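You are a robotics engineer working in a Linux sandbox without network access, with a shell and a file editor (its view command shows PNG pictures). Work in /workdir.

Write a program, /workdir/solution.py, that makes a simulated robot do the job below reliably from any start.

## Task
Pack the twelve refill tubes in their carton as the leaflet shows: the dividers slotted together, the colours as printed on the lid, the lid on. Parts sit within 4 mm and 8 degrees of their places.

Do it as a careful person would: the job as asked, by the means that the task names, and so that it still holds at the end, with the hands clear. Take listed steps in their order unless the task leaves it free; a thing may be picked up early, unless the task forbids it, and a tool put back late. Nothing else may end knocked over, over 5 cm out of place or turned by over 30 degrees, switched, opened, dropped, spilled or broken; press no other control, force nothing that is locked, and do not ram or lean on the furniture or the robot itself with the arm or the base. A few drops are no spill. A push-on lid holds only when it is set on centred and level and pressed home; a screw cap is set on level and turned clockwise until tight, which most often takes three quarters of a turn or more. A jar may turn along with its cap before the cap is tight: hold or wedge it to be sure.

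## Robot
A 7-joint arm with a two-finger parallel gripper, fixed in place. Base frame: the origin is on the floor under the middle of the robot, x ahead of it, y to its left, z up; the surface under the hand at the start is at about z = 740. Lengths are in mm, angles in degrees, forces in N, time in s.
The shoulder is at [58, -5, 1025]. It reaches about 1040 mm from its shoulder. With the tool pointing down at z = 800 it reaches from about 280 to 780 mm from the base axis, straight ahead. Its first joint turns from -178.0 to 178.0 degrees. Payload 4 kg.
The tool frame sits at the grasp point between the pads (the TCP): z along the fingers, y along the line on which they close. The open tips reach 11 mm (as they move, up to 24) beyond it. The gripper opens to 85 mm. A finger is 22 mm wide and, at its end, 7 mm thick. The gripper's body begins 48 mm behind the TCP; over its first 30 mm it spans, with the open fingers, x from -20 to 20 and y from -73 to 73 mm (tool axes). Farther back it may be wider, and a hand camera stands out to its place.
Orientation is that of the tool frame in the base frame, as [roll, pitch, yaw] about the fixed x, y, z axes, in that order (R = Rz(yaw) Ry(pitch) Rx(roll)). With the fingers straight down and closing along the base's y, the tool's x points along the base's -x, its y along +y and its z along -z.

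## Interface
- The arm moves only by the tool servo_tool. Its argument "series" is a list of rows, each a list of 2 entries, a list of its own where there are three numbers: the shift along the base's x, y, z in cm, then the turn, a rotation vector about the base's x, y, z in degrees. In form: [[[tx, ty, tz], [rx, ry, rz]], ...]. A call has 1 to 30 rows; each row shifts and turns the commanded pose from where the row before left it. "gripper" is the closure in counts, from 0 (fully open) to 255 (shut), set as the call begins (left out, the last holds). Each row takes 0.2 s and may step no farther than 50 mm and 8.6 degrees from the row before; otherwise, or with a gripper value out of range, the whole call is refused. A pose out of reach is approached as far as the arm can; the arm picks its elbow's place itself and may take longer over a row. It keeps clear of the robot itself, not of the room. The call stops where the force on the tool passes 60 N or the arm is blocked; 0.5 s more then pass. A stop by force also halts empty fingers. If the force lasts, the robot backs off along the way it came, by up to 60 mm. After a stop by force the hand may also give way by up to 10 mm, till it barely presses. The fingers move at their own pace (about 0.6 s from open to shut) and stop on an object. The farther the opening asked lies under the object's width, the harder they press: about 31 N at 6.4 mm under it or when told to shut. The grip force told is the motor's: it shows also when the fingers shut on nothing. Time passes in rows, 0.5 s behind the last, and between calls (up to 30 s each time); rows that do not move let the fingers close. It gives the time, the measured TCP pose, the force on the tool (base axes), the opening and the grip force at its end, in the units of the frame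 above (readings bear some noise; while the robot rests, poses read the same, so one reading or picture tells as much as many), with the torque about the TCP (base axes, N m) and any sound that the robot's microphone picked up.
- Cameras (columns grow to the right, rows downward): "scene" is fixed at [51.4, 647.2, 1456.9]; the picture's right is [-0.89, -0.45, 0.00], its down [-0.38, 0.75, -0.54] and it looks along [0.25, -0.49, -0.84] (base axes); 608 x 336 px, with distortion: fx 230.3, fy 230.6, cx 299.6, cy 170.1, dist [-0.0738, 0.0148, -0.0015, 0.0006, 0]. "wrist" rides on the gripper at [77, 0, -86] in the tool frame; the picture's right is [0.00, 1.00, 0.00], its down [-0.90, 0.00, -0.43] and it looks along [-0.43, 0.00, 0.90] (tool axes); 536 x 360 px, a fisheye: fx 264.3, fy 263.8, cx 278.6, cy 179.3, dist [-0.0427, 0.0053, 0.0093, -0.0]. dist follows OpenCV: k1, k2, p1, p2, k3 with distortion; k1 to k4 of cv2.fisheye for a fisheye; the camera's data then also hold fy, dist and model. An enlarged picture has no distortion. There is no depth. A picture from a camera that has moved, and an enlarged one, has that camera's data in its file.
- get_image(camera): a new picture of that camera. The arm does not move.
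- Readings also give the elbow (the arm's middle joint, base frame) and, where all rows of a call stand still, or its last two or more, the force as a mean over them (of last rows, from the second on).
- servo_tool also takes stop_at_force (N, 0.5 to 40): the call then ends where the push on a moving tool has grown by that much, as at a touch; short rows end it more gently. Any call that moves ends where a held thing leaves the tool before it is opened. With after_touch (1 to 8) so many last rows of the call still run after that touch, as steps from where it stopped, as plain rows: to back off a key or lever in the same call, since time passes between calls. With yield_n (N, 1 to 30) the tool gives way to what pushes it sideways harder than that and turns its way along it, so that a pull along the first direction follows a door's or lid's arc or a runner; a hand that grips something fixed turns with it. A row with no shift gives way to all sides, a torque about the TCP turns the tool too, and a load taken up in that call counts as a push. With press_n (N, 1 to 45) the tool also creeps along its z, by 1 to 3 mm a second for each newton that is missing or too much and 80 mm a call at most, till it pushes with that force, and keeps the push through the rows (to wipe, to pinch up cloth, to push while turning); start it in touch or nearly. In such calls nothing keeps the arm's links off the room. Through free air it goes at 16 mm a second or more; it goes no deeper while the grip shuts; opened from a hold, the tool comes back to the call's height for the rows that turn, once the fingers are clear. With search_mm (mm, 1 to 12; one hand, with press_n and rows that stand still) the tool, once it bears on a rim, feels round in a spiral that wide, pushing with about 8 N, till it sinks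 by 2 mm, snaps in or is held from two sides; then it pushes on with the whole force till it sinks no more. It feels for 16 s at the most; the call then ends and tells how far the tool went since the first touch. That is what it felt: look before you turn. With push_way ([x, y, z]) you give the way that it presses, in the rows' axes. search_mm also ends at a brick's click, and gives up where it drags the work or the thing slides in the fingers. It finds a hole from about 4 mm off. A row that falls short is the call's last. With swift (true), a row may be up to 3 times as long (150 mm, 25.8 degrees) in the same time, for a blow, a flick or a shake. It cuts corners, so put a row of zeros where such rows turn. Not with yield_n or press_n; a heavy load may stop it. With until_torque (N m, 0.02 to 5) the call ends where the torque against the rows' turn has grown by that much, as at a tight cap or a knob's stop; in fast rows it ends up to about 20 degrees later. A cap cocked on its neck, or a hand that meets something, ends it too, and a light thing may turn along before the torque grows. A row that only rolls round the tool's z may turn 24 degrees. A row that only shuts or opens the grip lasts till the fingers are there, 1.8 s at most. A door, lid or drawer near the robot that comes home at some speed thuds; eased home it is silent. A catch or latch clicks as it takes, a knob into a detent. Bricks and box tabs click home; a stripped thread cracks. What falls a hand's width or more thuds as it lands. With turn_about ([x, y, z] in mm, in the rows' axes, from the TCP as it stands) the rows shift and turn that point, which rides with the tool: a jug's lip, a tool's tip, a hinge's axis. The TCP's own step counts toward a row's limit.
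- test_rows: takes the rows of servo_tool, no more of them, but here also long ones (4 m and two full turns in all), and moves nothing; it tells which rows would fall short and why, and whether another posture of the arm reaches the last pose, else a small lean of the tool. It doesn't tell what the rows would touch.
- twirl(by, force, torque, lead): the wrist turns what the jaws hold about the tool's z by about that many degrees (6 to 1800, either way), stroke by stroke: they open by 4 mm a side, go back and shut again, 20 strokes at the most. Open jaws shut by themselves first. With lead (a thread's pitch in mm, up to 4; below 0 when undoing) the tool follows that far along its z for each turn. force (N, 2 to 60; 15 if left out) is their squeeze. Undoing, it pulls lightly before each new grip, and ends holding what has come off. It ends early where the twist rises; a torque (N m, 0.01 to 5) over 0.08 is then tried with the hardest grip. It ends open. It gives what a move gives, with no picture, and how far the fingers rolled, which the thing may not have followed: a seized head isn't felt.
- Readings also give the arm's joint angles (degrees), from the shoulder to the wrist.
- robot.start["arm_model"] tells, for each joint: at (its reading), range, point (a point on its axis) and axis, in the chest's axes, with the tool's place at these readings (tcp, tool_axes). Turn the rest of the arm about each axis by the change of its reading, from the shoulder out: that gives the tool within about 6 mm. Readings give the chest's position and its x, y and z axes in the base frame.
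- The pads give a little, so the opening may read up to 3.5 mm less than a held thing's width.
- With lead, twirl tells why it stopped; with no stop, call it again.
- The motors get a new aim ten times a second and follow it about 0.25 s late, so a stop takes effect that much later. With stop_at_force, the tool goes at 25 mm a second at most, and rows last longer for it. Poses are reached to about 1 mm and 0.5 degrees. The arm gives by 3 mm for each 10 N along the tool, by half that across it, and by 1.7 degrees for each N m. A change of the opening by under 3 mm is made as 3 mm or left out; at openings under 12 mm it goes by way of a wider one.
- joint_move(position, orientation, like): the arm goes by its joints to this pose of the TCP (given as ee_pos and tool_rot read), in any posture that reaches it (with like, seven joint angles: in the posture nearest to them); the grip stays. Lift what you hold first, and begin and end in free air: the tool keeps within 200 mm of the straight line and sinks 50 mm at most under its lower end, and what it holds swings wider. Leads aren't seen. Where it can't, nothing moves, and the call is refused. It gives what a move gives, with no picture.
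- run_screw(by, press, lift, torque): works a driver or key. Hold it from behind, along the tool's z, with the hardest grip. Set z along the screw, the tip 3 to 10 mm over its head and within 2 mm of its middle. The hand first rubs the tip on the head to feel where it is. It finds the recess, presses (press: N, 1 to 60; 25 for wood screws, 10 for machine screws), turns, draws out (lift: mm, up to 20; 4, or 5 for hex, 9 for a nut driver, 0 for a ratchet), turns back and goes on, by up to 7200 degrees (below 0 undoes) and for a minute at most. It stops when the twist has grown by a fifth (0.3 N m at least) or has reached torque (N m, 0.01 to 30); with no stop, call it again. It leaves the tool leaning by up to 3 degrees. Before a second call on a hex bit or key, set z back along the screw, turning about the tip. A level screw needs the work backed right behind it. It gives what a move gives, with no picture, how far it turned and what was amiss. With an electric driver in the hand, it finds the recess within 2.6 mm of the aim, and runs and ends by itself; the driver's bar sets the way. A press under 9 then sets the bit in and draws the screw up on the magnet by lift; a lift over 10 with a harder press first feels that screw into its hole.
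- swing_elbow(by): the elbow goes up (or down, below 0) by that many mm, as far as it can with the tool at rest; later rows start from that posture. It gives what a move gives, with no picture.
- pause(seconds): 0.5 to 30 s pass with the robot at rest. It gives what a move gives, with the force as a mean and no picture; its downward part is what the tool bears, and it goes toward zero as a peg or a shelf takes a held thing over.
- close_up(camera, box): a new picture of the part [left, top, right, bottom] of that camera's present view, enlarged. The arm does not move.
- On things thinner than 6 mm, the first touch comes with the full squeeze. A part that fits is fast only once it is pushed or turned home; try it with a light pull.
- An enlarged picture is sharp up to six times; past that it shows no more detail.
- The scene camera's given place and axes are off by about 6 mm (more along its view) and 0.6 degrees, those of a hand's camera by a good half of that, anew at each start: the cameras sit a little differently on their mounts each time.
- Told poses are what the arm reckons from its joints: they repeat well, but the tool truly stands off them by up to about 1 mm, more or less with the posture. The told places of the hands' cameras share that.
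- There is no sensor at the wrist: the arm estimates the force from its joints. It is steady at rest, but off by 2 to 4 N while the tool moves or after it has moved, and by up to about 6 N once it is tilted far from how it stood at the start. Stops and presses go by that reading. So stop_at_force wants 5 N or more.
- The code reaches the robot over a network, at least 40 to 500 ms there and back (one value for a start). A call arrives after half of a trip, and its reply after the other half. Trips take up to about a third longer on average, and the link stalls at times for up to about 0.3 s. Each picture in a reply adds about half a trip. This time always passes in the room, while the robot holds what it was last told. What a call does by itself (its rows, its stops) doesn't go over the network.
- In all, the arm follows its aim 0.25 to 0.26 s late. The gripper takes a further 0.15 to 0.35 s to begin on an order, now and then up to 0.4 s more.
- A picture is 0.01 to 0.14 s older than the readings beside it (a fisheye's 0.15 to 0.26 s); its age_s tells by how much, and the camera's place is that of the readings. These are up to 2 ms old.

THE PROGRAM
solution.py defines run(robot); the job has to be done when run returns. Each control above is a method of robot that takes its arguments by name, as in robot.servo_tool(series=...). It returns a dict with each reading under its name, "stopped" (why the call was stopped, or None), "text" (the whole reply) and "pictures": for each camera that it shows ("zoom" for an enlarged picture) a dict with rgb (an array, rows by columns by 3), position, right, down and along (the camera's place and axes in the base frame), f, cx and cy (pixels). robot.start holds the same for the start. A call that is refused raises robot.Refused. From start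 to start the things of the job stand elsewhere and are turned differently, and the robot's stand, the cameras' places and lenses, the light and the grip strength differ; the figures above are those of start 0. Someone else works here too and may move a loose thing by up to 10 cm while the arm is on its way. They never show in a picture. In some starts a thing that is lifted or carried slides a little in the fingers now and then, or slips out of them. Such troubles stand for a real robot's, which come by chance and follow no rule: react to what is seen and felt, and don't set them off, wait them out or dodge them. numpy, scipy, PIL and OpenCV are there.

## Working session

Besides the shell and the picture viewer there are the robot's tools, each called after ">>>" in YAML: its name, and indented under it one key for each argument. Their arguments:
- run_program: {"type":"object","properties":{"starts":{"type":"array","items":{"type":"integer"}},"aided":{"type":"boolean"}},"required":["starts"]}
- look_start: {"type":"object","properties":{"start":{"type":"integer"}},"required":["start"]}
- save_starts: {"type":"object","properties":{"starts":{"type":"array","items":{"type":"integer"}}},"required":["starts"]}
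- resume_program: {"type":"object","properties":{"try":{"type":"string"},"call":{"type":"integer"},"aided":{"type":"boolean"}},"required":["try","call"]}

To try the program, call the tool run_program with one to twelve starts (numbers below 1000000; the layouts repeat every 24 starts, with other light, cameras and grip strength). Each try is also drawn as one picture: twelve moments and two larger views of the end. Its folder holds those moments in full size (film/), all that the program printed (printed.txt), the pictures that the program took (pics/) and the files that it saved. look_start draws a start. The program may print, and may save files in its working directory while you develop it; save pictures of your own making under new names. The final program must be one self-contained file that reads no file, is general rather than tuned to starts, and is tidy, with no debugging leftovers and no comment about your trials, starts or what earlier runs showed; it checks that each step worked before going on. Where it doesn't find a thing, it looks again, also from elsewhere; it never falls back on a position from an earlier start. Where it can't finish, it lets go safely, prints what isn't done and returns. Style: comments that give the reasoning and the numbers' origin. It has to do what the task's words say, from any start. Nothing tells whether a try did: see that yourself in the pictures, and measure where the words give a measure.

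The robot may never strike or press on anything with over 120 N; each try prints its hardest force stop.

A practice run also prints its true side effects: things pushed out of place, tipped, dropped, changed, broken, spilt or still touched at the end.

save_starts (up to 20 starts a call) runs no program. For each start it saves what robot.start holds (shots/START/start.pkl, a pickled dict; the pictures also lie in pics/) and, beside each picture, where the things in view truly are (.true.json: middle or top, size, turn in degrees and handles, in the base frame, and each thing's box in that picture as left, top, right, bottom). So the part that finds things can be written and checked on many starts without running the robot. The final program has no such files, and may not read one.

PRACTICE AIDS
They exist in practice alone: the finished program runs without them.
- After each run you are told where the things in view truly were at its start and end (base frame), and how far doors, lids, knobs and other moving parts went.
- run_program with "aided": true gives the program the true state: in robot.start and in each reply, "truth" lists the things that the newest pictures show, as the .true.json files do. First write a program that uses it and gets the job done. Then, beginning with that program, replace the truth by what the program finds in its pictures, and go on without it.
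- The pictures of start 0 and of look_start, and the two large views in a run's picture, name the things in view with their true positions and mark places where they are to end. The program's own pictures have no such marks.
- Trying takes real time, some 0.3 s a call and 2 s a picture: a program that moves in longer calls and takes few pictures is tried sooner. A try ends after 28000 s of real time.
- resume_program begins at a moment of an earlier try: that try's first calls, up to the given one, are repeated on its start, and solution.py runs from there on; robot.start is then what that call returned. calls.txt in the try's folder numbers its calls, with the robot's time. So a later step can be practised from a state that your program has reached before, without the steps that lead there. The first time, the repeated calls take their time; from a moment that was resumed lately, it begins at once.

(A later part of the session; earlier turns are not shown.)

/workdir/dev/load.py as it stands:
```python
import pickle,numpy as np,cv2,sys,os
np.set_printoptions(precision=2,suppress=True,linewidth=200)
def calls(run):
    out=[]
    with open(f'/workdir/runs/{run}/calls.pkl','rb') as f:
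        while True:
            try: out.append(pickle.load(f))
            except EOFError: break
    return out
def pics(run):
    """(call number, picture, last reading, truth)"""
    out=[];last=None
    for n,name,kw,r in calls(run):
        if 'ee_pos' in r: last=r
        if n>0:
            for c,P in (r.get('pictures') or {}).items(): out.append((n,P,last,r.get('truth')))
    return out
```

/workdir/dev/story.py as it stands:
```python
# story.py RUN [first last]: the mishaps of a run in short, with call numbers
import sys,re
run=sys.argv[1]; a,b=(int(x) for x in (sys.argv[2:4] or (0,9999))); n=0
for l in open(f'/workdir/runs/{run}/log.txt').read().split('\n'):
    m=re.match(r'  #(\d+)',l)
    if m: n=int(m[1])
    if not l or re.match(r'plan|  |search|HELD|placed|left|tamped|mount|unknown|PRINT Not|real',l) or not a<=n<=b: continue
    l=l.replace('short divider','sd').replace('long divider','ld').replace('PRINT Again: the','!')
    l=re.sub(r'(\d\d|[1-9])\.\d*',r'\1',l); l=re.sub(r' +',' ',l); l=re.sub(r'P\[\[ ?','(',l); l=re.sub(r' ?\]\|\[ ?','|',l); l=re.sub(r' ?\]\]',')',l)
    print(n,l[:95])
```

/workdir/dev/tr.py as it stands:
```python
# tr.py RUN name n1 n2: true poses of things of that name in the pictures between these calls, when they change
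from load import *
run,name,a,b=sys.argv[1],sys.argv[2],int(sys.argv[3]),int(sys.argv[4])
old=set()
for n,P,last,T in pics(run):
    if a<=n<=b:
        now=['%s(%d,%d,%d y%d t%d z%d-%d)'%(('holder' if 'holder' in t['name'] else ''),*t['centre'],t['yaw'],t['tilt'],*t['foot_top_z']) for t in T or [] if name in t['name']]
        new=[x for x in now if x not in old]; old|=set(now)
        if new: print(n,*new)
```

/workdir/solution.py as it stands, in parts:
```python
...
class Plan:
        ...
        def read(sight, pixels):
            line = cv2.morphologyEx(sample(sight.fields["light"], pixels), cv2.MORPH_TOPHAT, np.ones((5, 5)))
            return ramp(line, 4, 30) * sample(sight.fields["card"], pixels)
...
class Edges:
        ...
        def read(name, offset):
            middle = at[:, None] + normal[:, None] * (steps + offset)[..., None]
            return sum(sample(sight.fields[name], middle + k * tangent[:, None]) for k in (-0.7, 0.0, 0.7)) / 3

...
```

```bash
cd /workdir/dev; python3 story.py 076_start221 | grep -v "hunt\|has left\|way fault" | cut -c1-110 | head -24; python3 tr.py 076_start221 'short divider' 0 180 | cut -c1-70 | tail -4; python3 clean.py; cp -r ../src ../src_v10
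```

```text
14 fallen (342 282 780|-1 1 -59) [63 47 30 13] [64 69 33 22] 0.81
14 TAKE sd (342 282 780|0. 0. -59) True
17 ! sd was not where it had been seen
17 TAKE sd (341 284 740|155 -89 0.) False
23 SET DOWN sd (401 270 741|-61 147 -46) 0.00
43 fallen (374 304 737|40 -111 -97) [43 66 31 33] [72 72 33 33] 0.86
43 TAKE sd (401 273 742|-37 104 -104) False
50 SET DOWN sd (349 415 770|-32 39 -94) 8
70 fallen (345 414 768|37 31 75) [67 72 21 32] [72 72 33 32] 0.98
70 TAKE sd (345 414 770|-32 39 -94) False
77 SET DOWN sd (392 278 780|-0. -0. -150) 0.00
84 TAKE sd (394 274 780|-0. -0. -150) True
87 ! sd was not where it had been seen
101 fallen (394 277 736|31 -118 -103) [30 66 29 33] [72 72 33 33] 0.83
101 TAKE sd (415 242 742|-29 110 -110) False
108 SET DOWN sd (348 415 770|-32 39 -94) 7
109 ! sd slipped out of the fingers
124 fallen (398 289 741|50 -82 -92) [72 35 30 31] [72 69 33 31] 0.86
124 TAKE sd (434 271 742|-54 88 -88) False
131 SET DOWN sd (349 415 770|-32 39 -94) 8
151 fallen (346 415 768|36 30 74) [67 72 33 32] [72 72 33 32] 0.99
151 TAKE sd (346 415 770|-32 38 -95) False
158 SET DOWN sd (392 278 780|-0. -0. -150) 0.00
165 TAKE sd (393 278 780|-0. -0. -150) True
160 (392,279,862 y-150 t0 z841-882)
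165 (393,279,760 y-150 t0 z740-780)
175 (584,116,862 y-173 t0 z842-883)
178 (584,117,763 y-173 t0 z743-783) (588,73,763 y7 t0 z743-783)
2506 lines; 0 over 120; 0 trailing
```

```bash
cd /workdir; diff dev/final_2.py solution.py | grep "^[<>]" | cut -c1-125 | grep "^>" | cut -c3- | head -190; grep -n "LOG\|open(\|truth" solution.py | head; python3 -m pyflakes solution.py 2>&1 | head -3
```

```text
def fit(sights, outline, pose, free=FLAT, spans=(6, 3, 2), fringe=0.0):
    """Moves the pose till the edges that outline(sight, pose) lists lie on those in the pictures, which may all
    be inset by some `fringe` pixels; how far is fitted too. Gives the pose and, for each kind of edge, how many
    points agree and how many are visible."""
            moved = pose.moved(six_of(values[1:], free))
            return np.concatenate([softened(errors - fringe * values[0], span / 4), values[:1], values[1:] / 4])
        values = least_squares(residuals, np.zeros(1 + len(free))).x
        pose, inset = pose.moved(six_of(values[1:], free)), fringe * values[0]
    agree = np.array([[(np.abs(misses(sight, pose, traced) - inset) < 1).sum() for sight, traced in row]
                      for row in traces])
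    fringe = 0.0
        pose, agree, visible = fit(sights, self.outline, guess, free or self.free(guess), (span, 4, 2), self.fringe)
    """A thing to be handled. `places` are where its kind goes, in the carton's frame, and `play` how far off
    by the carton or no farther off than `strays_by`; it is then believed in from a likeness of `likely` on."""
    def from_above(self, sight):
        """Its pose as it shows just before it is taken; None if it is not there."""
        return self.confirm([sight], self.pose)

        spots = sight.on_level(pixels, table + 25)[:, :2]
        strayed, by_carton = (np.linalg.norm(spots - thing.pose.p[:2], axis=1) for thing in (self, self.bench.carton))
        pixels = pixels[(strayed < self.strays_by) | (by_carton < 200)]
class Carton(Part):
    """It is only ever lifted to tip out a divider that the hand cannot get at."""
    name = "carton"
    outline = staticmethod(carton_outline)
    body = np.array([[CARTON * (-1, -1, 0), CARTON]])
    shape = np.vstack([rectangle(RIM[0] + d, RIM[1] + d, CARTON[2], 3) for d in (-1, 1.5)]
                      + [rectangle(*RIM, z, 6) for z in (58, 45, 30, 15)]
                      + [line((-130, v, FLOOR + DIVIDER_HEIGHT), (130, v, FLOOR + DIVIDER_HEIGHT)) for v in (-43, 43)])

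    @staticmethod
    def plausible(agree, visible):
        """A side and an end fix it; a rim in front of a lit wall may not show."""
        sharp = agree >= np.maximum(7, 0.5 * visible)
        return agree.sum() >= max(25, 0.55 * visible.sum()) and sharp[:2].any() and sharp[2:].any()

    def search(self, sights, plan):
        """At first the camera is not calibrated, so each sight is tried alone and at any distance. Later a
        divider can pass for an end, so both ends have to show."""
        guess, score = search_carton(sights, plan, self.bench.table)
        if self.pose:
            pose, agree, visible = self.best_match(sights, [self.pose, guess])
            self.note(pose if self.plausible(agree, visible) and agree[2:].min() >= 10 else None)
        elif score > 0.15:
            pose = next(filter(None, (self.confirm([sight], guess, LEVEL) for sight in sights[::-1])), None)
            self.note(pose and Pose((*pose.p[:2], guess.p[2]), pose.R))

    def has_left(self, sight):
        """From so near the rim may be too dim to trace, but the mat must not show within it."""
        inside = self.pose(sheet_of(*RIM - 8, CARTON[2]))
        mat = sample(sight.fields["mat"], sight.project(inside))[sight.sees(inside)]
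        pose = self.confirm([sight], self.pose)
        return np.linalg.norm(pose.p - self.pose.p) > 4 if pose else mat.sum() > 0.08 * len(mat)

    def stays(self, sights):
        """Whether the packed tubes' caps bear out its pose. They may stand 2.5 mm off their cells' middles."""
        found = [(tube.confirm(sights, tube.now()), tube.now()) for tube in self.bench.tubes]
        offsets = [np.linalg.norm(seen.p - due.p) for seen, due in found if seen]
        return len(offsets) >= 5 and np.median(offsets) < 4

    def hides(self, points, eye):
        """Whether the way from each point to the eye passes a wall before it has risen to the rim."""
        points, eye = self.pose.local(points), self.pose.local(eye)
        rise = (eye - points) * np.maximum(CARTON[2] - points[..., 2:], 0) / np.maximum(eye[2] - points[..., 2:], 1)
        foot, middle, top = ((np.abs(points + share * rise)[..., :2] < RIM).all(-1) for share in (0, 0.5, 1))
        return (foot != middle) | (foot != top)

    def fills(self, points):
        """Whether each point is within 3 mm of a wall's face, or in a packed divider."""
        local = self.pose.local(points)
        filled = (np.abs((RIM - np.abs(local[..., :2])).min(-1)) < 4.5) & (local[..., 2] < CARTON[2])
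        for divider in self.bench.dividers:
            if divider.packed:
                own = divider.place.local(local)
                filled |= ((divider.body[0, 0] - 2 * ACROSS < own) & (own < divider.body[0, 1] + 2 * ACROSS)).all(-1)
        return filled

    def search_fallen(self, sights, look_round):
        """It is of use only upright, as `search` finds it."""

    def steady(self):
        return True

    def from_above(self, sight):
        """Its ends hardly show from over a side wall, and do not matter for the grip."""
        return None if self.has_left(sight) else self.pose

    def turns(self, pose):
        return (0,)

    def grips(self, pose):
        """By a long wall, near the middle, with the tips 3 mm over the grooves. The more the hand leans, the less
        it has to point upward when the carton is tipped."""
        for x, side, yaw, lean in product((0, -25, 25), (-1, 1), (0, 180), (40, -40, 30, -30, 20)):
            grip = pinch((0, 0, 0), Divider.FACES, lean).down_to(FLOOR + DIVIDER_HEIGHT + 3)
            yield 0.3 * abs(x) + 40 - abs(lean), grip.at(Pose.flat(x, side * RIM[1], 0, yaw) * grip)

    def rests(self):
        return [self.pose], []


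        if self.packed or self.lost or self is self.bench.held or self.pose and self.bench.carton.covers(self.pose.p):
    def from_above(self, sight):
        """One that has fallen may stand on its head. The right way up, a short one has a notch in the middle of
        its top edge and the long one has none; in a notch the light drops to about half."""
        pose = super().from_above(sight)
        if not pose or self.racked or self.bench.carton.covers(pose.p):
            return pose
        edge = pose(line((-14, 0, 0), (14, 0, 0), 0.5))
        light = sample(sight.fields["light"], sight.project(edge))
        notched = light[18:-18].min() < 0.8 * np.median(light)
        return self.overturned(pose) if sight.sees(edge).all() and notched != (self.half_length == SHORT) else pose

    @staticmethod
    def overturned(pose):
        return pose.nudged([0, 0, -DIVIDER_HEIGHT, 0, 180, 0])

        """Upright if it nearly stands, till `from_above` tells better. Else turned so that the notches are
        ways = pose, self.overturned(pose)
    fringe = 0.7                # blur mixes its colour with the ground's, so the mask ends up to a pixel early
    def pouring(self, grip, part):
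        """The hand's poses that tip the carton endwise over a free spot, by 115 to 135 degrees, and that spot;
        (None, None) if there is no room. A divider reaches up to 140 mm from the spot when it has landed, and
        must not lie where the carton is set back."""
        carton, points, best = self.carton, self.obstacles(self.carton, part), (np.inf, None, None)
        spots = [spot for spot in self.free_spots(part, 40) if clearance(carton.body, carton.pose, [spot]) > 150]
        start = np.degrees(np.arcsin(grip.R[2, 0]))
        for (rank, spot), yaw, by in product(enumerate(spots[:8]), range(0, 360, 10), (135, 125, 115)):
            turns = (hand_axes(yaw, lean, yaw) for lean in start - np.sign(start) * np.linspace(0, by, 21))
            way = [self.raised(Pose(spot + axes @ grip.R.T @ grip.p, axes), grip.width, carton, grip) for axes in turns]
            cost = 2 * rank + 135 - by + self.strain(*way) + 0.3 * max(120 - self.inset(spot), 0)
            if cost < best[0] and all(self.room(tool, grip.width, points) > 15
                                      and clearance(carton.body, tool * grip.inverse(), points) > 15 for tool in way):
                best = (cost, way, spot)
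        return best[1:]

        self.mount, self.mat, self.tipped = np.zeros(6), None, 0
        """A part that is not found as it should stand is taken to have fallen, and the round is made once more.
        Card on card shows poorly, so a fallen short divider that is seen nowhere is sought by emptying the carton."""
        thing.lost = thing.lost or thing.pose is not None and not thing.is_ready()
            if thing.lost and self.tip_out(thing):
                raise Trouble(f"the {thing.name} may have lain unseen in the carton")
            thing.lost = thing.pose is not None
        Parts in the carton come first, then others that have gone astray. One that cannot be taken is moved to
        where that may go better: at once if it is in the carton, else when there is no other."""
        for group, stuck in ((inside, inside), ([part for part in known if part.astray()], []), (known, known)):
        the last time comes last. Down between the walls, either would only move the carton."""
        sunk = lowest(part.body, part.pose) < bench.table + FLOOR + NOTCH
        if bench.carton.covers(centre) and (sunk or len(bench.stuck) >= 2) and self.tip_out(part):
            return True
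    def tip_out(self, stray):
        """Empties the carton over a free spot and sets it back, having stood the packed dividers aside. This is
        for a short divider only, as nothing else is in the carton then; False if it cannot be done."""
        bench, arm, carton = self.bench, self.arm, self.bench.carton
        grip = stray.name == "short divider" and self.tipped < 3 and bench.plan(carton, carton.pose, [carton.pose], 0.0)
        if not grip:
            return False
        for divider in (divider for divider in bench.dividers if divider.packed):
            divider.pose, divider.packed = divider.now(), False
            by_faces = bench.plan(divider, divider.pose, *next(bench.rests(divider)))
            if by_faces:
                self.take(divider, by_faces)
                self.set_down()
        self.tipped += 1
        way, spot = bench.pouring(grip, stray)
        if not way:
            return False
        self.take(carton, grip)
        for divider in bench.dividers:
            if divider is stray or divider.pose and carton.covers(divider.corners().mean(0)):
                divider.pose, divider.known, divider.lost = Pose(spot), False, True
        self.travel(way[0])
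        arm.follow(way + way[-1:] * 5)
        arm.follow(way[np.argmin([apart(arm.tool, tool) for tool in way])::-1])
        self.check_hold()
        self.set_down()
        bench.forget_mishaps()
        return True

            part.note(part.from_above(sights[0]))
    def install(self, kind, place):
        """Brings one of this kind of parts to the place; after a mishap it takes stock and goes on from there."""
            parts = [part for part in kind if not part.packed]
        raise Impasse(f"a {kind[0].name} would not go in")
        for kind in (bench.dividers[:-1], bench.dividers[-1:]):
            while not all(divider.packed for divider in kind):  # tipping the carton out empties places again
                self.install(kind, next(place for place in kind[0].places if not bench.packed_at(place)))
python3.13: No module named pyflakes
```

```bash
cd /workdir; ls; wc -l solution.py; python3 -c "import ast;ast.parse(open('solution.py').read())"; grep -n "truth\|open(" solution.py | head; cp solution.py dev/final_3.py; ls runs | tail -5
```

```text
__pycache__
dev
exp
pics
runs
shots
solution.py
src
src_v1
src_v10
src_v2
src_v3
src_v4
src_v5
src_v6
src_v7
src_v8
src_v9
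start0
tmp
2505 solution.py
075_start219
075_start221
075_start222
075_start233
076_start221
```

>>> run_program:
  starts: [1032,1033,1034,1035,1036,1037,1038,1039,1040,1041,1042,1043]
  aided: false

```text
start 1032: the program ran to its end; ended at 606 s after 340 calls; force stops 0; side effects: none; picture: runs/077_start1032/film.png
truly, at the start (base frame, mm): tube carton middle [468.0, 501.0, 775.0], turned -47.0 degrees; short divider middle [149.0, 510.0, 770.0], turned 64.0 degrees; short divider middle [177.0, 496.0, 770.0], turned 64.0 degrees; short divider middle [206.0, 482.0, 770.0], turned 64.0 degrees; short divider middle [235.0, 468.0, 770.0], turned 64.0 degrees; short divider middle [264.0, 454.0, 770.0], turned 64.0 degrees; long divider middle [201.0, 640.0, 770.0], turned -45.0 degrees; red refill tube middle [595.0, 362.0, 770.0], turned 30.0 degrees; blue refill tube middle [668.0, 13.0, 770.0], turned -82.0 degrees; yellow refill tube middle [827.0, 397.0, 770.0], turned -45.0 degrees; yellow refill tube middle [441.0, 320.0, 770.0], turned -85.0 degrees; red refill tube middle [409.0, 391.0, 770.0], turned 156.0 degrees; blue refill tube middle [716.0, 138.0, 770.0], turned 23.0 degrees; blue refill tube middle [560.0, 216.0, 770.0], turned -140.0 degrees; red refill tube middle [499.0, 112.0, 770.0], turned 149.0 degrees; yellow refill tube middle [333.0, 312.0, 770.0], turned 88.0 degrees
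truly, at the end (base frame, mm): tube carton middle [469.0, 500.0, 775.0], turned -46.0 degrees; tube carton lid middle [469.0, 500.0, 812.0], turned -46.0 degrees; leaflet middle [631.0, 606.0, 873.0], turned -45.0 degrees; short divider holder middle [207.0, 482.0, 752.0], turned 64.0 degrees; long divider holder middle [200.0, 639.0, 752.0], turned -45.0 degrees
Packed.

start 1033: the program ran to its end; ended at 736 s after 341 calls; force stops 0; side effects: none; picture: runs/077_start1033/film.png
truly, at the start (base frame, mm): tube carton middle [350.0, 546.0, 775.0], turned -42.0 degrees; short divider middle [-45.0, 734.0, 770.0], turned 39.0 degrees; short divider middle [-24.0, 709.0, 770.0], turned 39.0 degrees; short divider middle [-4.0, 684.0, 770.0], turned 39.0 degrees; short divider middle [16.0, 660.0, 770.0], turned 39.0 degrees; short divider middle [37.0, 635.0, 770.0], turned 39.0 degrees; long divider middle [94.0, 766.0, 770.0], turned -43.0 degrees; red refill tube middle [357.0, 687.0, 770.0], turned -10.0 degrees; blue refill tube middle [642.0, 443.0, 770.0], turned 38.0 degrees; yellow refill tube middle [332.0, 420.0, 770.0], turned -151.0 degrees; yellow refill tube middle [534.0, 501.0, 770.0], turned 7.0 degrees; red refill tube middle [698.0, 312.0, 770.0], turned -7.0 degrees; blue refill tube middle [180.0, 541.0, 770.0], turned -157.0 degrees; blue refill tube middle [234.0, 414.0, 770.0], turned 69.0 degrees; red refill tube middle [301.0, 342.0, 770.0], turned 154.0 degrees; yellow refill tube middle [621.0, 212.0, 770.0], turned -41.0 degrees
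truly, at the end (base frame, mm): tube carton middle [350.0, 550.0, 775.0], turned -42.0 degrees; tube carton lid middle [350.0, 550.0, 812.0], turned -42.0 degrees; leaflet middle [489.0, 825.0, 873.0], turned -55.0 degrees; long divider holder middle [94.0, 767.0, 752.0], turned -43.0 degrees; short divider holder middle [-5.0, 686.0, 752.0], turned 39.0 degrees
Packed.

start 1034: the program ran to its end; ended at 1218 s after 514 calls; force stops 0; side effects: none; picture: runs/077_start1034/film.png
truly, at the start (base frame, mm): tube carton middle [337.0, 457.0, 775.0], turned -153.0 degrees; short divider middle [38.0, 594.0, 770.0], turned 62.0 degrees; short divider middle [66.0, 579.0, 770.0], turned 62.0 degrees; short divider middle [94.0, 564.0, 770.0], turned 62.0 degrees; short divider middle [123.0, 549.0, 770.0], turned 62.0 degrees; short divider middle [151.0, 534.0, 770.0], turned 62.0 degrees; long divider middle [167.0, 666.0, 770.0], turned -61.0 degrees; red refill tube middle [540.0, 82.0, 770.0], turned -49.0 degrees; blue refill tube middle [642.0, 224.0, 770.0], turned 83.0 degrees; yellow refill tube middle [601.0, 10.0, 770.0], turned 14.0 degrees; yellow refill tube middle [616.0, 300.0, 770.0], turned -100.0 degrees; red refill tube middle [559.0, 151.0, 770.0], turned 19.0 degrees; blue refill tube middle [652.0, 374.0, 770.0], turned -129.0 degrees; blue refill tube middle [434.0, 294.0, 770.0], turned -87.0 degrees; red refill tube middle [373.0, 254.0, 770.0], turned -25.0 degrees; yellow refill tube middle [714.0, 303.0, 770.0], turned -60.0 degrees
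truly, at the end (base frame, mm): tube carton middle [336.0, 457.0, 775.0], turned -152.0 degrees; tube carton lid middle [335.0, 458.0, 812.0], turned -152.0 degrees; short divider holder middle [94.0, 564.0, 752.0], turned 62.0 degrees; long divider holder middle [167.0, 666.0, 752.0], turned -62.0 degrees; leaflet middle [675.0, 616.0, 873.0], turned -53.0 degrees
Again: the long divider slipped out of the fingers
Again: the blue tube slipped out of the fingers
Again: the blue tube was not where it had been seen
Again: the blue tube was not where it had been seen
Again: the blue tube was not where it had been seen
Again: the blue tube was not where it had been seen
Again: the blue tube slipped out of the fingers
Packed.

start 1035: the program ran to its end; ended at 652 s after 345 calls; force stops 0; side effects: none; picture: runs/077_start1035/film.png
truly, at the start (base frame, mm): tube carton middle [251.0, 402.0, 775.0], turned 63.0 degrees; short divider middle [-56.0, 603.0, 770.0], turned 55.0 degrees; short divider middle [-30.0, 585.0, 770.0], turned 55.0 degrees; short divider middle [-3.0, 566.0, 770.0], turned 55.0 degrees; short divider middle [23.0, 548.0, 770.0], turned 55.0 degrees; short divider middle [49.0, 529.0, 770.0], turned 55.0 degrees; long divider middle [91.0, 643.0, 770.0], turned -44.0 degrees; red refill tube middle [448.0, 69.0, 770.0], turned -106.0 degrees; blue refill tube middle [523.0, 47.0, 770.0], turned 132.0 degrees; yellow refill tube middle [787.0, 273.0, 770.0], turned 77.0 degrees; yellow refill tube middle [478.0, 263.0, 770.0], turned 136.0 degrees; red refill tube middle [541.0, 235.0, 770.0], turned 176.0 degrees; blue refill tube middle [600.0, 188.0, 770.0], turned 103.0 degrees; blue refill tube middle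 [519.0, 415.0, 770.0], turned -3.0 degrees; red refill tube middle [527.0, -24.0, 770.0], turned 157.0 degrees; yellow refill tube middle [524.0, 306.0, 770.0], turned -54.0 degrees
truly, at the end (base frame, mm): tube carton middle [255.0, 408.0, 775.0], turned 63.0 degrees; tube carton lid middle [255.0, 409.0, 812.0], turned -117.0 degrees; long divider holder middle [92.0, 644.0, 752.0], turned -44.0 degrees; short divider holder middle [1.0, 562.0, 752.0], turned 54.0 degrees; leaflet middle [582.0, 607.0, 873.0], turned -49.0 degrees
Again: the short divider was not where it had been seen
Packed.

start 1036: the program ran to its end; ended at 647 s after 346 calls; force stops 0; side effects: none; picture: runs/077_start1036/film.png
truly, at the start (base frame, mm): tube carton middle [314.0, 519.0, 775.0], turned 39.0 degrees; short divider middle [35.0, 663.0, 770.0], turned 47.0 degrees; short divider middle [58.0, 641.0, 770.0], turned 47.0 degrees; short divider middle [82.0, 620.0, 770.0], turned 47.0 degrees; short divider middle [105.0, 598.0, 770.0], turned 47.0 degrees; short divider middle [129.0, 576.0, 770.0], turned 47.0 degrees; long divider middle [133.0, 710.0, 770.0], turned -48.0 degrees; red refill tube middle [488.0, 217.0, 770.0], turned 41.0 degrees; blue refill tube middle [808.0, 396.0, 770.0], turned -51.0 degrees; yellow refill tube middle [552.0, 186.0, 770.0], turned -19.0 degrees; yellow refill tube middle [650.0, 157.0, 770.0], turned 139.0 degrees; red refill tube middle [479.0, 489.0, 770.0], turned 55.0 degrees; blue refill tube middle [452.0, 389.0, 770.0], turned -17.0 degrees; blue refill tube middle [593.0, 245.0, 770.0], turned 35.0 degrees; red refill tube middle [572.0, 389.0, 770.0], turned -78.0 degrees; yellow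 refill tube middle [546.0, 275.0, 770.0], turned 143.0 degrees
truly, at the end (base frame, mm): tube carton lid middle [309.0, 520.0, 812.0], turned 39.0 degrees; short divider holder middle [83.0, 618.0, 752.0], turned 47.0 degrees; long divider holder middle [133.0, 710.0, 752.0], turned -48.0 degrees; leaflet middle [647.0, 633.0, 873.0], turned -48.0 degrees
Packed.

start 1037: the program ran to its end; ended at 616 s after 342 calls; force stops 0; side effects: none; picture: runs/077_start1037/film.png
truly, at the start (base frame, mm): tube carton middle [578.0, 160.0, 775.0], turned -83.0 degrees; short divider middle [397.0, 539.0, 770.0], turned -10.0 degrees; short divider middle [391.0, 507.0, 770.0], turned -10.0 degrees; short divider middle [385.0, 476.0, 770.0], turned -10.0 degrees; short divider middle [379.0, 445.0, 770.0], turned -10.0 degrees; short divider middle [373.0, 413.0, 770.0], turned -10.0 degrees; long divider middle [496.0, 469.0, 770.0], turned -81.0 degrees; red refill tube middle [327.0, -106.0, 770.0], turned -176.0 degrees; blue refill tube middle [513.0, -247.0, 770.0], turned 4.0 degrees; yellow refill tube middle [654.0, -257.0, 770.0], turned 115.0 degrees; yellow refill tube middle [330.0, -271.0, 770.0], turned -76.0 degrees; red refill tube middle [378.0, -48.0, 770.0], turned -41.0 degrees; blue refill tube middle [483.0, -86.0, 770.0], turned -100.0 degrees; blue refill tube middle [566.0, -150.0, 770.0], turned 49.0 degrees; red refill tube middle [371.0, -192.0, 770.0], turned 103.0 degrees; yellow refill tube middle [383.0, 157.0, 770.0], turned 157.0 degrees
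truly, at the end (base frame, mm): tube carton middle [580.0, 162.0, 775.0], turned -83.0 degrees; tube carton lid middle [581.0, 162.0, 812.0], turned -83.0 degrees; leaflet middle [788.0, 110.0, 873.0], turned -95.0 degrees; long divider holder middle [496.0, 469.0, 752.0], turned -81.0 degrees; short divider holder middle [385.0, 476.0, 752.0], turned -10.0 degrees
Packed.

start 1038: the program ran to its end; ended at 707 s after 381 calls; force stops 0; side effects: none; picture: runs/077_start1038/film.png
truly, at the start (base frame, mm): tube carton middle [232.0, 496.0, 775.0], turned -43.0 degrees; short divider middle [-74.0, 620.0, 770.0], turned 41.0 degrees; short divider middle [-53.0, 596.0, 770.0], turned 41.0 degrees; short divider middle [-32.0, 572.0, 770.0], turned 41.0 degrees; short divider middle [-11.0, 548.0, 770.0], turned 41.0 degrees; short divider middle [10.0, 524.0, 770.0], turned 41.0 degrees; long divider middle [-6.0, 697.0, 770.0], turned -43.0 degrees; red refill tube middle [553.0, 255.0, 770.0], turned 144.0 degrees; blue refill tube middle [425.0, 306.0, 770.0], turned -40.0 degrees; yellow refill tube middle [585.0, 195.0, 770.0], turned 41.0 degrees; yellow refill tube middle [428.0, 103.0, 770.0], turned 70.0 degrees; red refill tube middle [374.0, 182.0, 770.0], turned -60.0 degrees; blue refill tube middle [103.0, 452.0, 770.0], turned 135.0 degrees; blue refill tube middle [283.0, 307.0, 770.0], turned -171.0 degrees; red refill tube middle [504.0, 215.0, 770.0], turned -25.0 degrees; yellow refill tube middle [310.0, 598.0, 770.0], turned -152.0 degrees
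truly, at the end (base frame, mm): tube carton middle [232.0, 498.0, 775.0], turned -43.0 degrees; tube carton lid middle [231.0, 499.0, 812.0], turned 137.0 degrees; leaflet middle [454.0, 700.0, 873.0], turned -51.0 degrees; short divider holder middle [-33.0, 572.0, 752.0], turned 41.0 degrees; long divider holder middle [-6.0, 697.0, 752.0], turned -43.0 degrees
Again: the lid slipped out of the fingers
Packed.

start 1039: the program ran to its end; ended at 708 s after 362 calls; force stops 0; side effects: none; picture: runs/077_start1039/film.png
truly, at the start (base frame, mm): tube carton middle [335.0, 497.0, 775.0], turned -56.0 degrees; short divider middle [32.0, 581.0, 770.0], turned 30.0 degrees; short divider middle [48.0, 553.0, 770.0], turned 30.0 degrees; short divider middle [64.0, 526.0, 770.0], turned 30.0 degrees; short divider middle [81.0, 498.0, 770.0], turned 30.0 degrees; short divider middle [97.0, 471.0, 770.0], turned 30.0 degrees; long divider middle [66.0, 684.0, 770.0], turned -47.0 degrees; red refill tube middle [256.0, 326.0, 770.0], turned -139.0 degrees; blue refill tube middle [617.0, 234.0, 770.0], turned -178.0 degrees; yellow refill tube middle [529.0, 277.0, 770.0], turned -167.0 degrees; yellow refill tube middle [538.0, 385.0, 770.0], turned 29.0 degrees; red refill tube middle [319.0, 211.0, 770.0], turned 108.0 degrees; blue refill tube middle [607.0, 404.0, 770.0], turned -104.0 degrees; blue refill tube middle [332.0, 327.0, 770.0], turned -69.0 degrees; red refill tube middle [445.0, 118.0, 770.0], turned 34.0 degrees; yellow refill tube middle [490.0, 556.0, 770.0], turned -48.0 degrees
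truly, at the end (base frame, mm): tube carton middle [336.0, 496.0, 775.0], turned -56.0 degrees; tube carton lid middle [335.0, 496.0, 812.0], turned 124.0 degrees; leaflet middle [529.0, 734.0, 873.0], turned -46.0 degrees; short divider holder middle [65.0, 524.0, 752.0], turned 29.0 degrees; long divider holder middle [66.0, 684.0, 752.0], turned -47.0 degrees
Packed.

start 1040: the program ran to its end; ended at 2325 s after 968 calls; force stops 0; side effects: none; picture: runs/077_start1040/film.png
truly, at the start (base frame, mm): tube carton middle [406.0, 492.0, 775.0], turned -45.0 degrees; short divider middle [80.0, 635.0, 770.0], turned 19.0 degrees; short divider middle [91.0, 605.0, 770.0], turned 19.0 degrees; short divider middle [102.0, 575.0, 770.0], turned 19.0 degrees; short divider middle [112.0, 545.0, 770.0], turned 19.0 degrees; short divider middle [123.0, 515.0, 770.0], turned 19.0 degrees; long divider middle [184.0, 671.0, 770.0], turned -47.0 degrees; red refill tube middle [505.0, 546.0, 770.0], turned 155.0 degrees; blue refill tube middle [504.0, 147.0, 770.0], turned 178.0 degrees; yellow refill tube middle [307.0, 419.0, 770.0], turned -172.0 degrees; yellow refill tube middle [601.0, 75.0, 770.0], turned -77.0 degrees; red refill tube middle [259.0, 377.0, 770.0], turned 58.0 degrees; blue refill tube middle [679.0, 284.0, 770.0], turned 156.0 degrees; blue refill tube middle [438.0, 301.0, 770.0], turned -49.0 degrees; red refill tube middle [586.0, 284.0, 770.0], turned 18.0 degrees; yellow refill tube middle [532.0, 234.0, 770.0], turned 8.0 degrees
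truly, at the end (base frame, mm): tube carton middle [408.0, 491.0, 775.0], turned -45.0 degrees; short divider middle [347.0, 554.0, 763.0], turned 45.0 degrees; short divider middle [378.0, 523.0, 763.0], turned 44.0 degrees; short divider middle [409.0, 491.0, 763.0], turned 44.0 degrees; short divider middle [439.0, 460.0, 763.0], turned 45.0 degrees; short divider middle [470.0, 429.0, 763.0], turned 44.0 degrees; long divider middle [409.0, 492.0, 763.0], turned -45.0 degrees; red refill tube middle [505.0, 546.0, 770.0], turned 155.0 degrees; blue refill tube middle [504.0, 147.0, 770.0], turned 178.0 degrees; yellow refill tube middle [307.0, 419.0, 770.0], turned -172.0 degrees; yellow refill tube middle [409.0, 523.0, 773.0], turned -51.0 degrees; red refill tube middle [501.0, 429.0, 773.0], turned -38.0 degrees; blue refill tube middle [470.0, 460.0, 773.0], turned 150.0 degrees; blue refill tube middle [438.0, 301.0, 770.0], turned -49.0 degrees; red refill tube middle [586.0, 284.0, 770.0], turned 18.0 degrees; yellow refill tube middle [532.0, 234.0, 770.0], turned 8.0 degrees
Again: the red tube slipped out of the fingers
Again: the red tube was not where it had been seen
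Again: the red tube was not where it had been seen
Again: the red tube was not where it had been seen
Again: the red tube was not where it had been seen
Again: the red tube was not where it had been seen
Again: the red tube was not where it had been seen
Again: the red tube was not where it had been seen
Again: the red tube was not where it had been seen
Again: the red tube was not where it had been seen
Again: the red tube was not where it had been seen
Again: the red tube was not where it had been seen
Again: the red tube was not where it had been seen
Again: the red tube was not where it had been seen
Again: the red tube was not where it had been seen
Again: the red tube was not where it had been seen
Again: the red tube was not where it had been seen
Again: the red tube was not where it had been seen
Again: the red tube was not where it had been seen
Again: the red tube was not where it had been seen
Stopped (Impasse): a red tube would not go in
Not packed: red tube, red tube, red tube, blue tube, blue tube, blue tube, yellow tube, yellow tube, lid

start 1041: the program ran to its end; ended at 659 s after 358 calls; force stops 0; side effects: none; picture: runs/077_start1041/film.png
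truly, at the start (base frame, mm): tube carton middle [446.0, 541.0, 775.0], turned -50.0 degrees; short divider middle [81.0, 624.0, 770.0], turned 68.0 degrees; short divider middle [111.0, 612.0, 770.0], turned 68.0 degrees; short divider middle [140.0, 601.0, 770.0], turned 68.0 degrees; short divider middle [170.0, 589.0, 770.0], turned 68.0 degrees; short divider middle [200.0, 577.0, 770.0], turned 68.0 degrees; long divider middle [205.0, 703.0, 770.0], turned -39.0 degrees; red refill tube middle [659.0, 211.0, 770.0], turned -43.0 degrees; blue refill tube middle [652.0, 322.0, 770.0], turned 125.0 degrees; yellow refill tube middle [659.0, 421.0, 770.0], turned 164.0 degrees; yellow refill tube middle [714.0, 253.0, 770.0], turned -100.0 degrees; red refill tube middle [395.0, 404.0, 770.0], turned 138.0 degrees; blue refill tube middle [308.0, 363.0, 770.0], turned -62.0 degrees; blue refill tube middle [540.0, 328.0, 770.0], turned -38.0 degrees; red refill tube middle [562.0, 130.0, 770.0], turned 16.0 degrees; yellow refill tube middle [423.0, 275.0, 770.0], turned -98.0 degrees
truly, at the end (base frame, mm): tube carton middle [450.0, 541.0, 775.0], turned -51.0 degrees; tube carton lid middle [450.0, 540.0, 812.0], turned -51.0 degrees; leaflet middle [698.0, 717.0, 873.0], turned -40.0 degrees; long divider holder middle [205.0, 704.0, 752.0], turned -39.0 degrees; short divider holder middle [143.0, 600.0, 752.0], turned 68.0 degrees
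Again: the short divider slipped out of the fingers
Packed.

start 1042: the program ran to its end; ended at 648 s after 340 calls; force stops 0; side effects: none; picture: runs/077_start1042/film.png
truly, at the start (base frame, mm): tube carton middle [413.0, 473.0, 775.0], turned -105.0 degrees; short divider middle [33.0, 642.0, 770.0], turned 42.0 degrees; short divider middle [54.0, 618.0, 770.0], turned 42.0 degrees; short divider middle [76.0, 594.0, 770.0], turned 42.0 degrees; short divider middle [97.0, 571.0, 770.0], turned 42.0 degrees; short divider middle [119.0, 547.0, 770.0], turned 42.0 degrees; long divider middle [166.0, 666.0, 770.0], turned -43.0 degrees; red refill tube middle [299.0, 320.0, 770.0], turned 80.0 degrees; blue refill tube middle [709.0, 213.0, 770.0], turned 106.0 degrees; yellow refill tube middle [543.0, 216.0, 770.0], turned 20.0 degrees; yellow refill tube middle [615.0, 397.0, 770.0], turned 38.0 degrees; red refill tube middle [795.0, 380.0, 770.0], turned 4.0 degrees; blue refill tube middle [557.0, 371.0, 770.0], turned 109.0 degrees; blue refill tube middle [743.0, 72.0, 770.0], turned 174.0 degrees; red refill tube middle [603.0, 170.0, 770.0], turned -21.0 degrees; yellow refill tube middle [729.0, 291.0, 770.0], turned 77.0 degrees
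truly, at the end (base frame, mm): tube carton middle [413.0, 473.0, 775.0], turned -106.0 degrees; tube carton lid middle [412.0, 473.0, 812.0], turned 74.0 degrees; leaflet middle [684.0, 625.0, 873.0], turned -46.0 degrees; long divider holder middle [166.0, 665.0, 752.0], turned -43.0 degrees; short divider holder middle [75.0, 594.0, 752.0], turned 43.0 degrees
Packed.

start 1043: the program ran to its end; ended at 610 s after 353 calls; force stops 0; side effects: none; picture: runs/077_start1043/film.png
truly, at the start (base frame, mm): tube carton middle [359.0, 405.0, 775.0], turned -46.0 degrees; short divider middle [-40.0, 571.0, 770.0], turned 43.0 degrees; short divider middle [-18.0, 548.0, 770.0], turned 43.0 degrees; short divider middle [4.0, 525.0, 770.0], turned 43.0 degrees; short divider middle [26.0, 501.0, 770.0], turned 43.0 degrees; short divider middle [48.0, 478.0, 770.0], turned 43.0 degrees; long divider middle [62.0, 602.0, 770.0], turned -40.0 degrees; red refill tube middle [523.0, 139.0, 770.0], turned -174.0 degrees; blue refill tube middle [319.0, 210.0, 770.0], turned -31.0 degrees; yellow refill tube middle [224.0, 407.0, 770.0], turned -45.0 degrees; yellow refill tube middle [515.0, 16.0, 770.0], turned -4.0 degrees; red refill tube middle [613.0, 219.0, 770.0], turned -86.0 degrees; blue refill tube middle [274.0, 255.0, 770.0], turned 50.0 degrees; blue refill tube middle [464.0, 448.0, 770.0], turned -12.0 degrees; red refill tube middle [517.0, 238.0, 770.0], turned -114.0 degrees; yellow refill tube middle [644.0, 289.0, 770.0], turned -138.0 degrees
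truly, at the end (base frame, mm): tube carton middle [360.0, 405.0, 775.0], turned -46.0 degrees; tube carton lid middle [360.0, 405.0, 812.0], turned 134.0 degrees; leaflet middle [590.0, 569.0, 873.0], turned -50.0 degrees; long divider holder middle [62.0, 603.0, 752.0], turned -41.0 degrees; short divider holder middle [5.0, 524.0, 752.0], turned 43.0 degrees
Packed.
```

```bash
cd /workdir; ls runs/077_start1040 | head; ls runs/077_start1040/pics | wc -l; cat runs/077_start1040/printed.txt | head -5; sed -n 1,5p runs/077_start1040/calls.txt; wc -l runs/077_start1040/calls.txt; wc -l src/*.py
```

```text
calls.txt
film
film.png
pics
printed.txt
solution.py
886
Again: the red tube slipped out of the fingers
Again: the red tube was not where it had been seen
Again: the red tube was not where it had been seen
Again: the red tube was not where it had been seen
Again: the red tube was not where it had been seen
1 5.1 s servo_tool
2 5.5 s get_image
3 8.4 s servo_tool
4 8.6 s get_image
5 11.6 s servo_tool
968 runs/077_start1040/calls.txt
    19 src/a_head.py
    23 src/b_const.py
    98 src/c_geom.py
    41 src/c_hand.py
    66 src/d_view.py
    65 src/e_sight.py
   193 src/f_fit.py
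   195 src/g_things.py
   130 src/h_arm.py
   838 src/i_parts.py
   319 src/j_bench.py
   542 src/k_job.py
  2529 total
```

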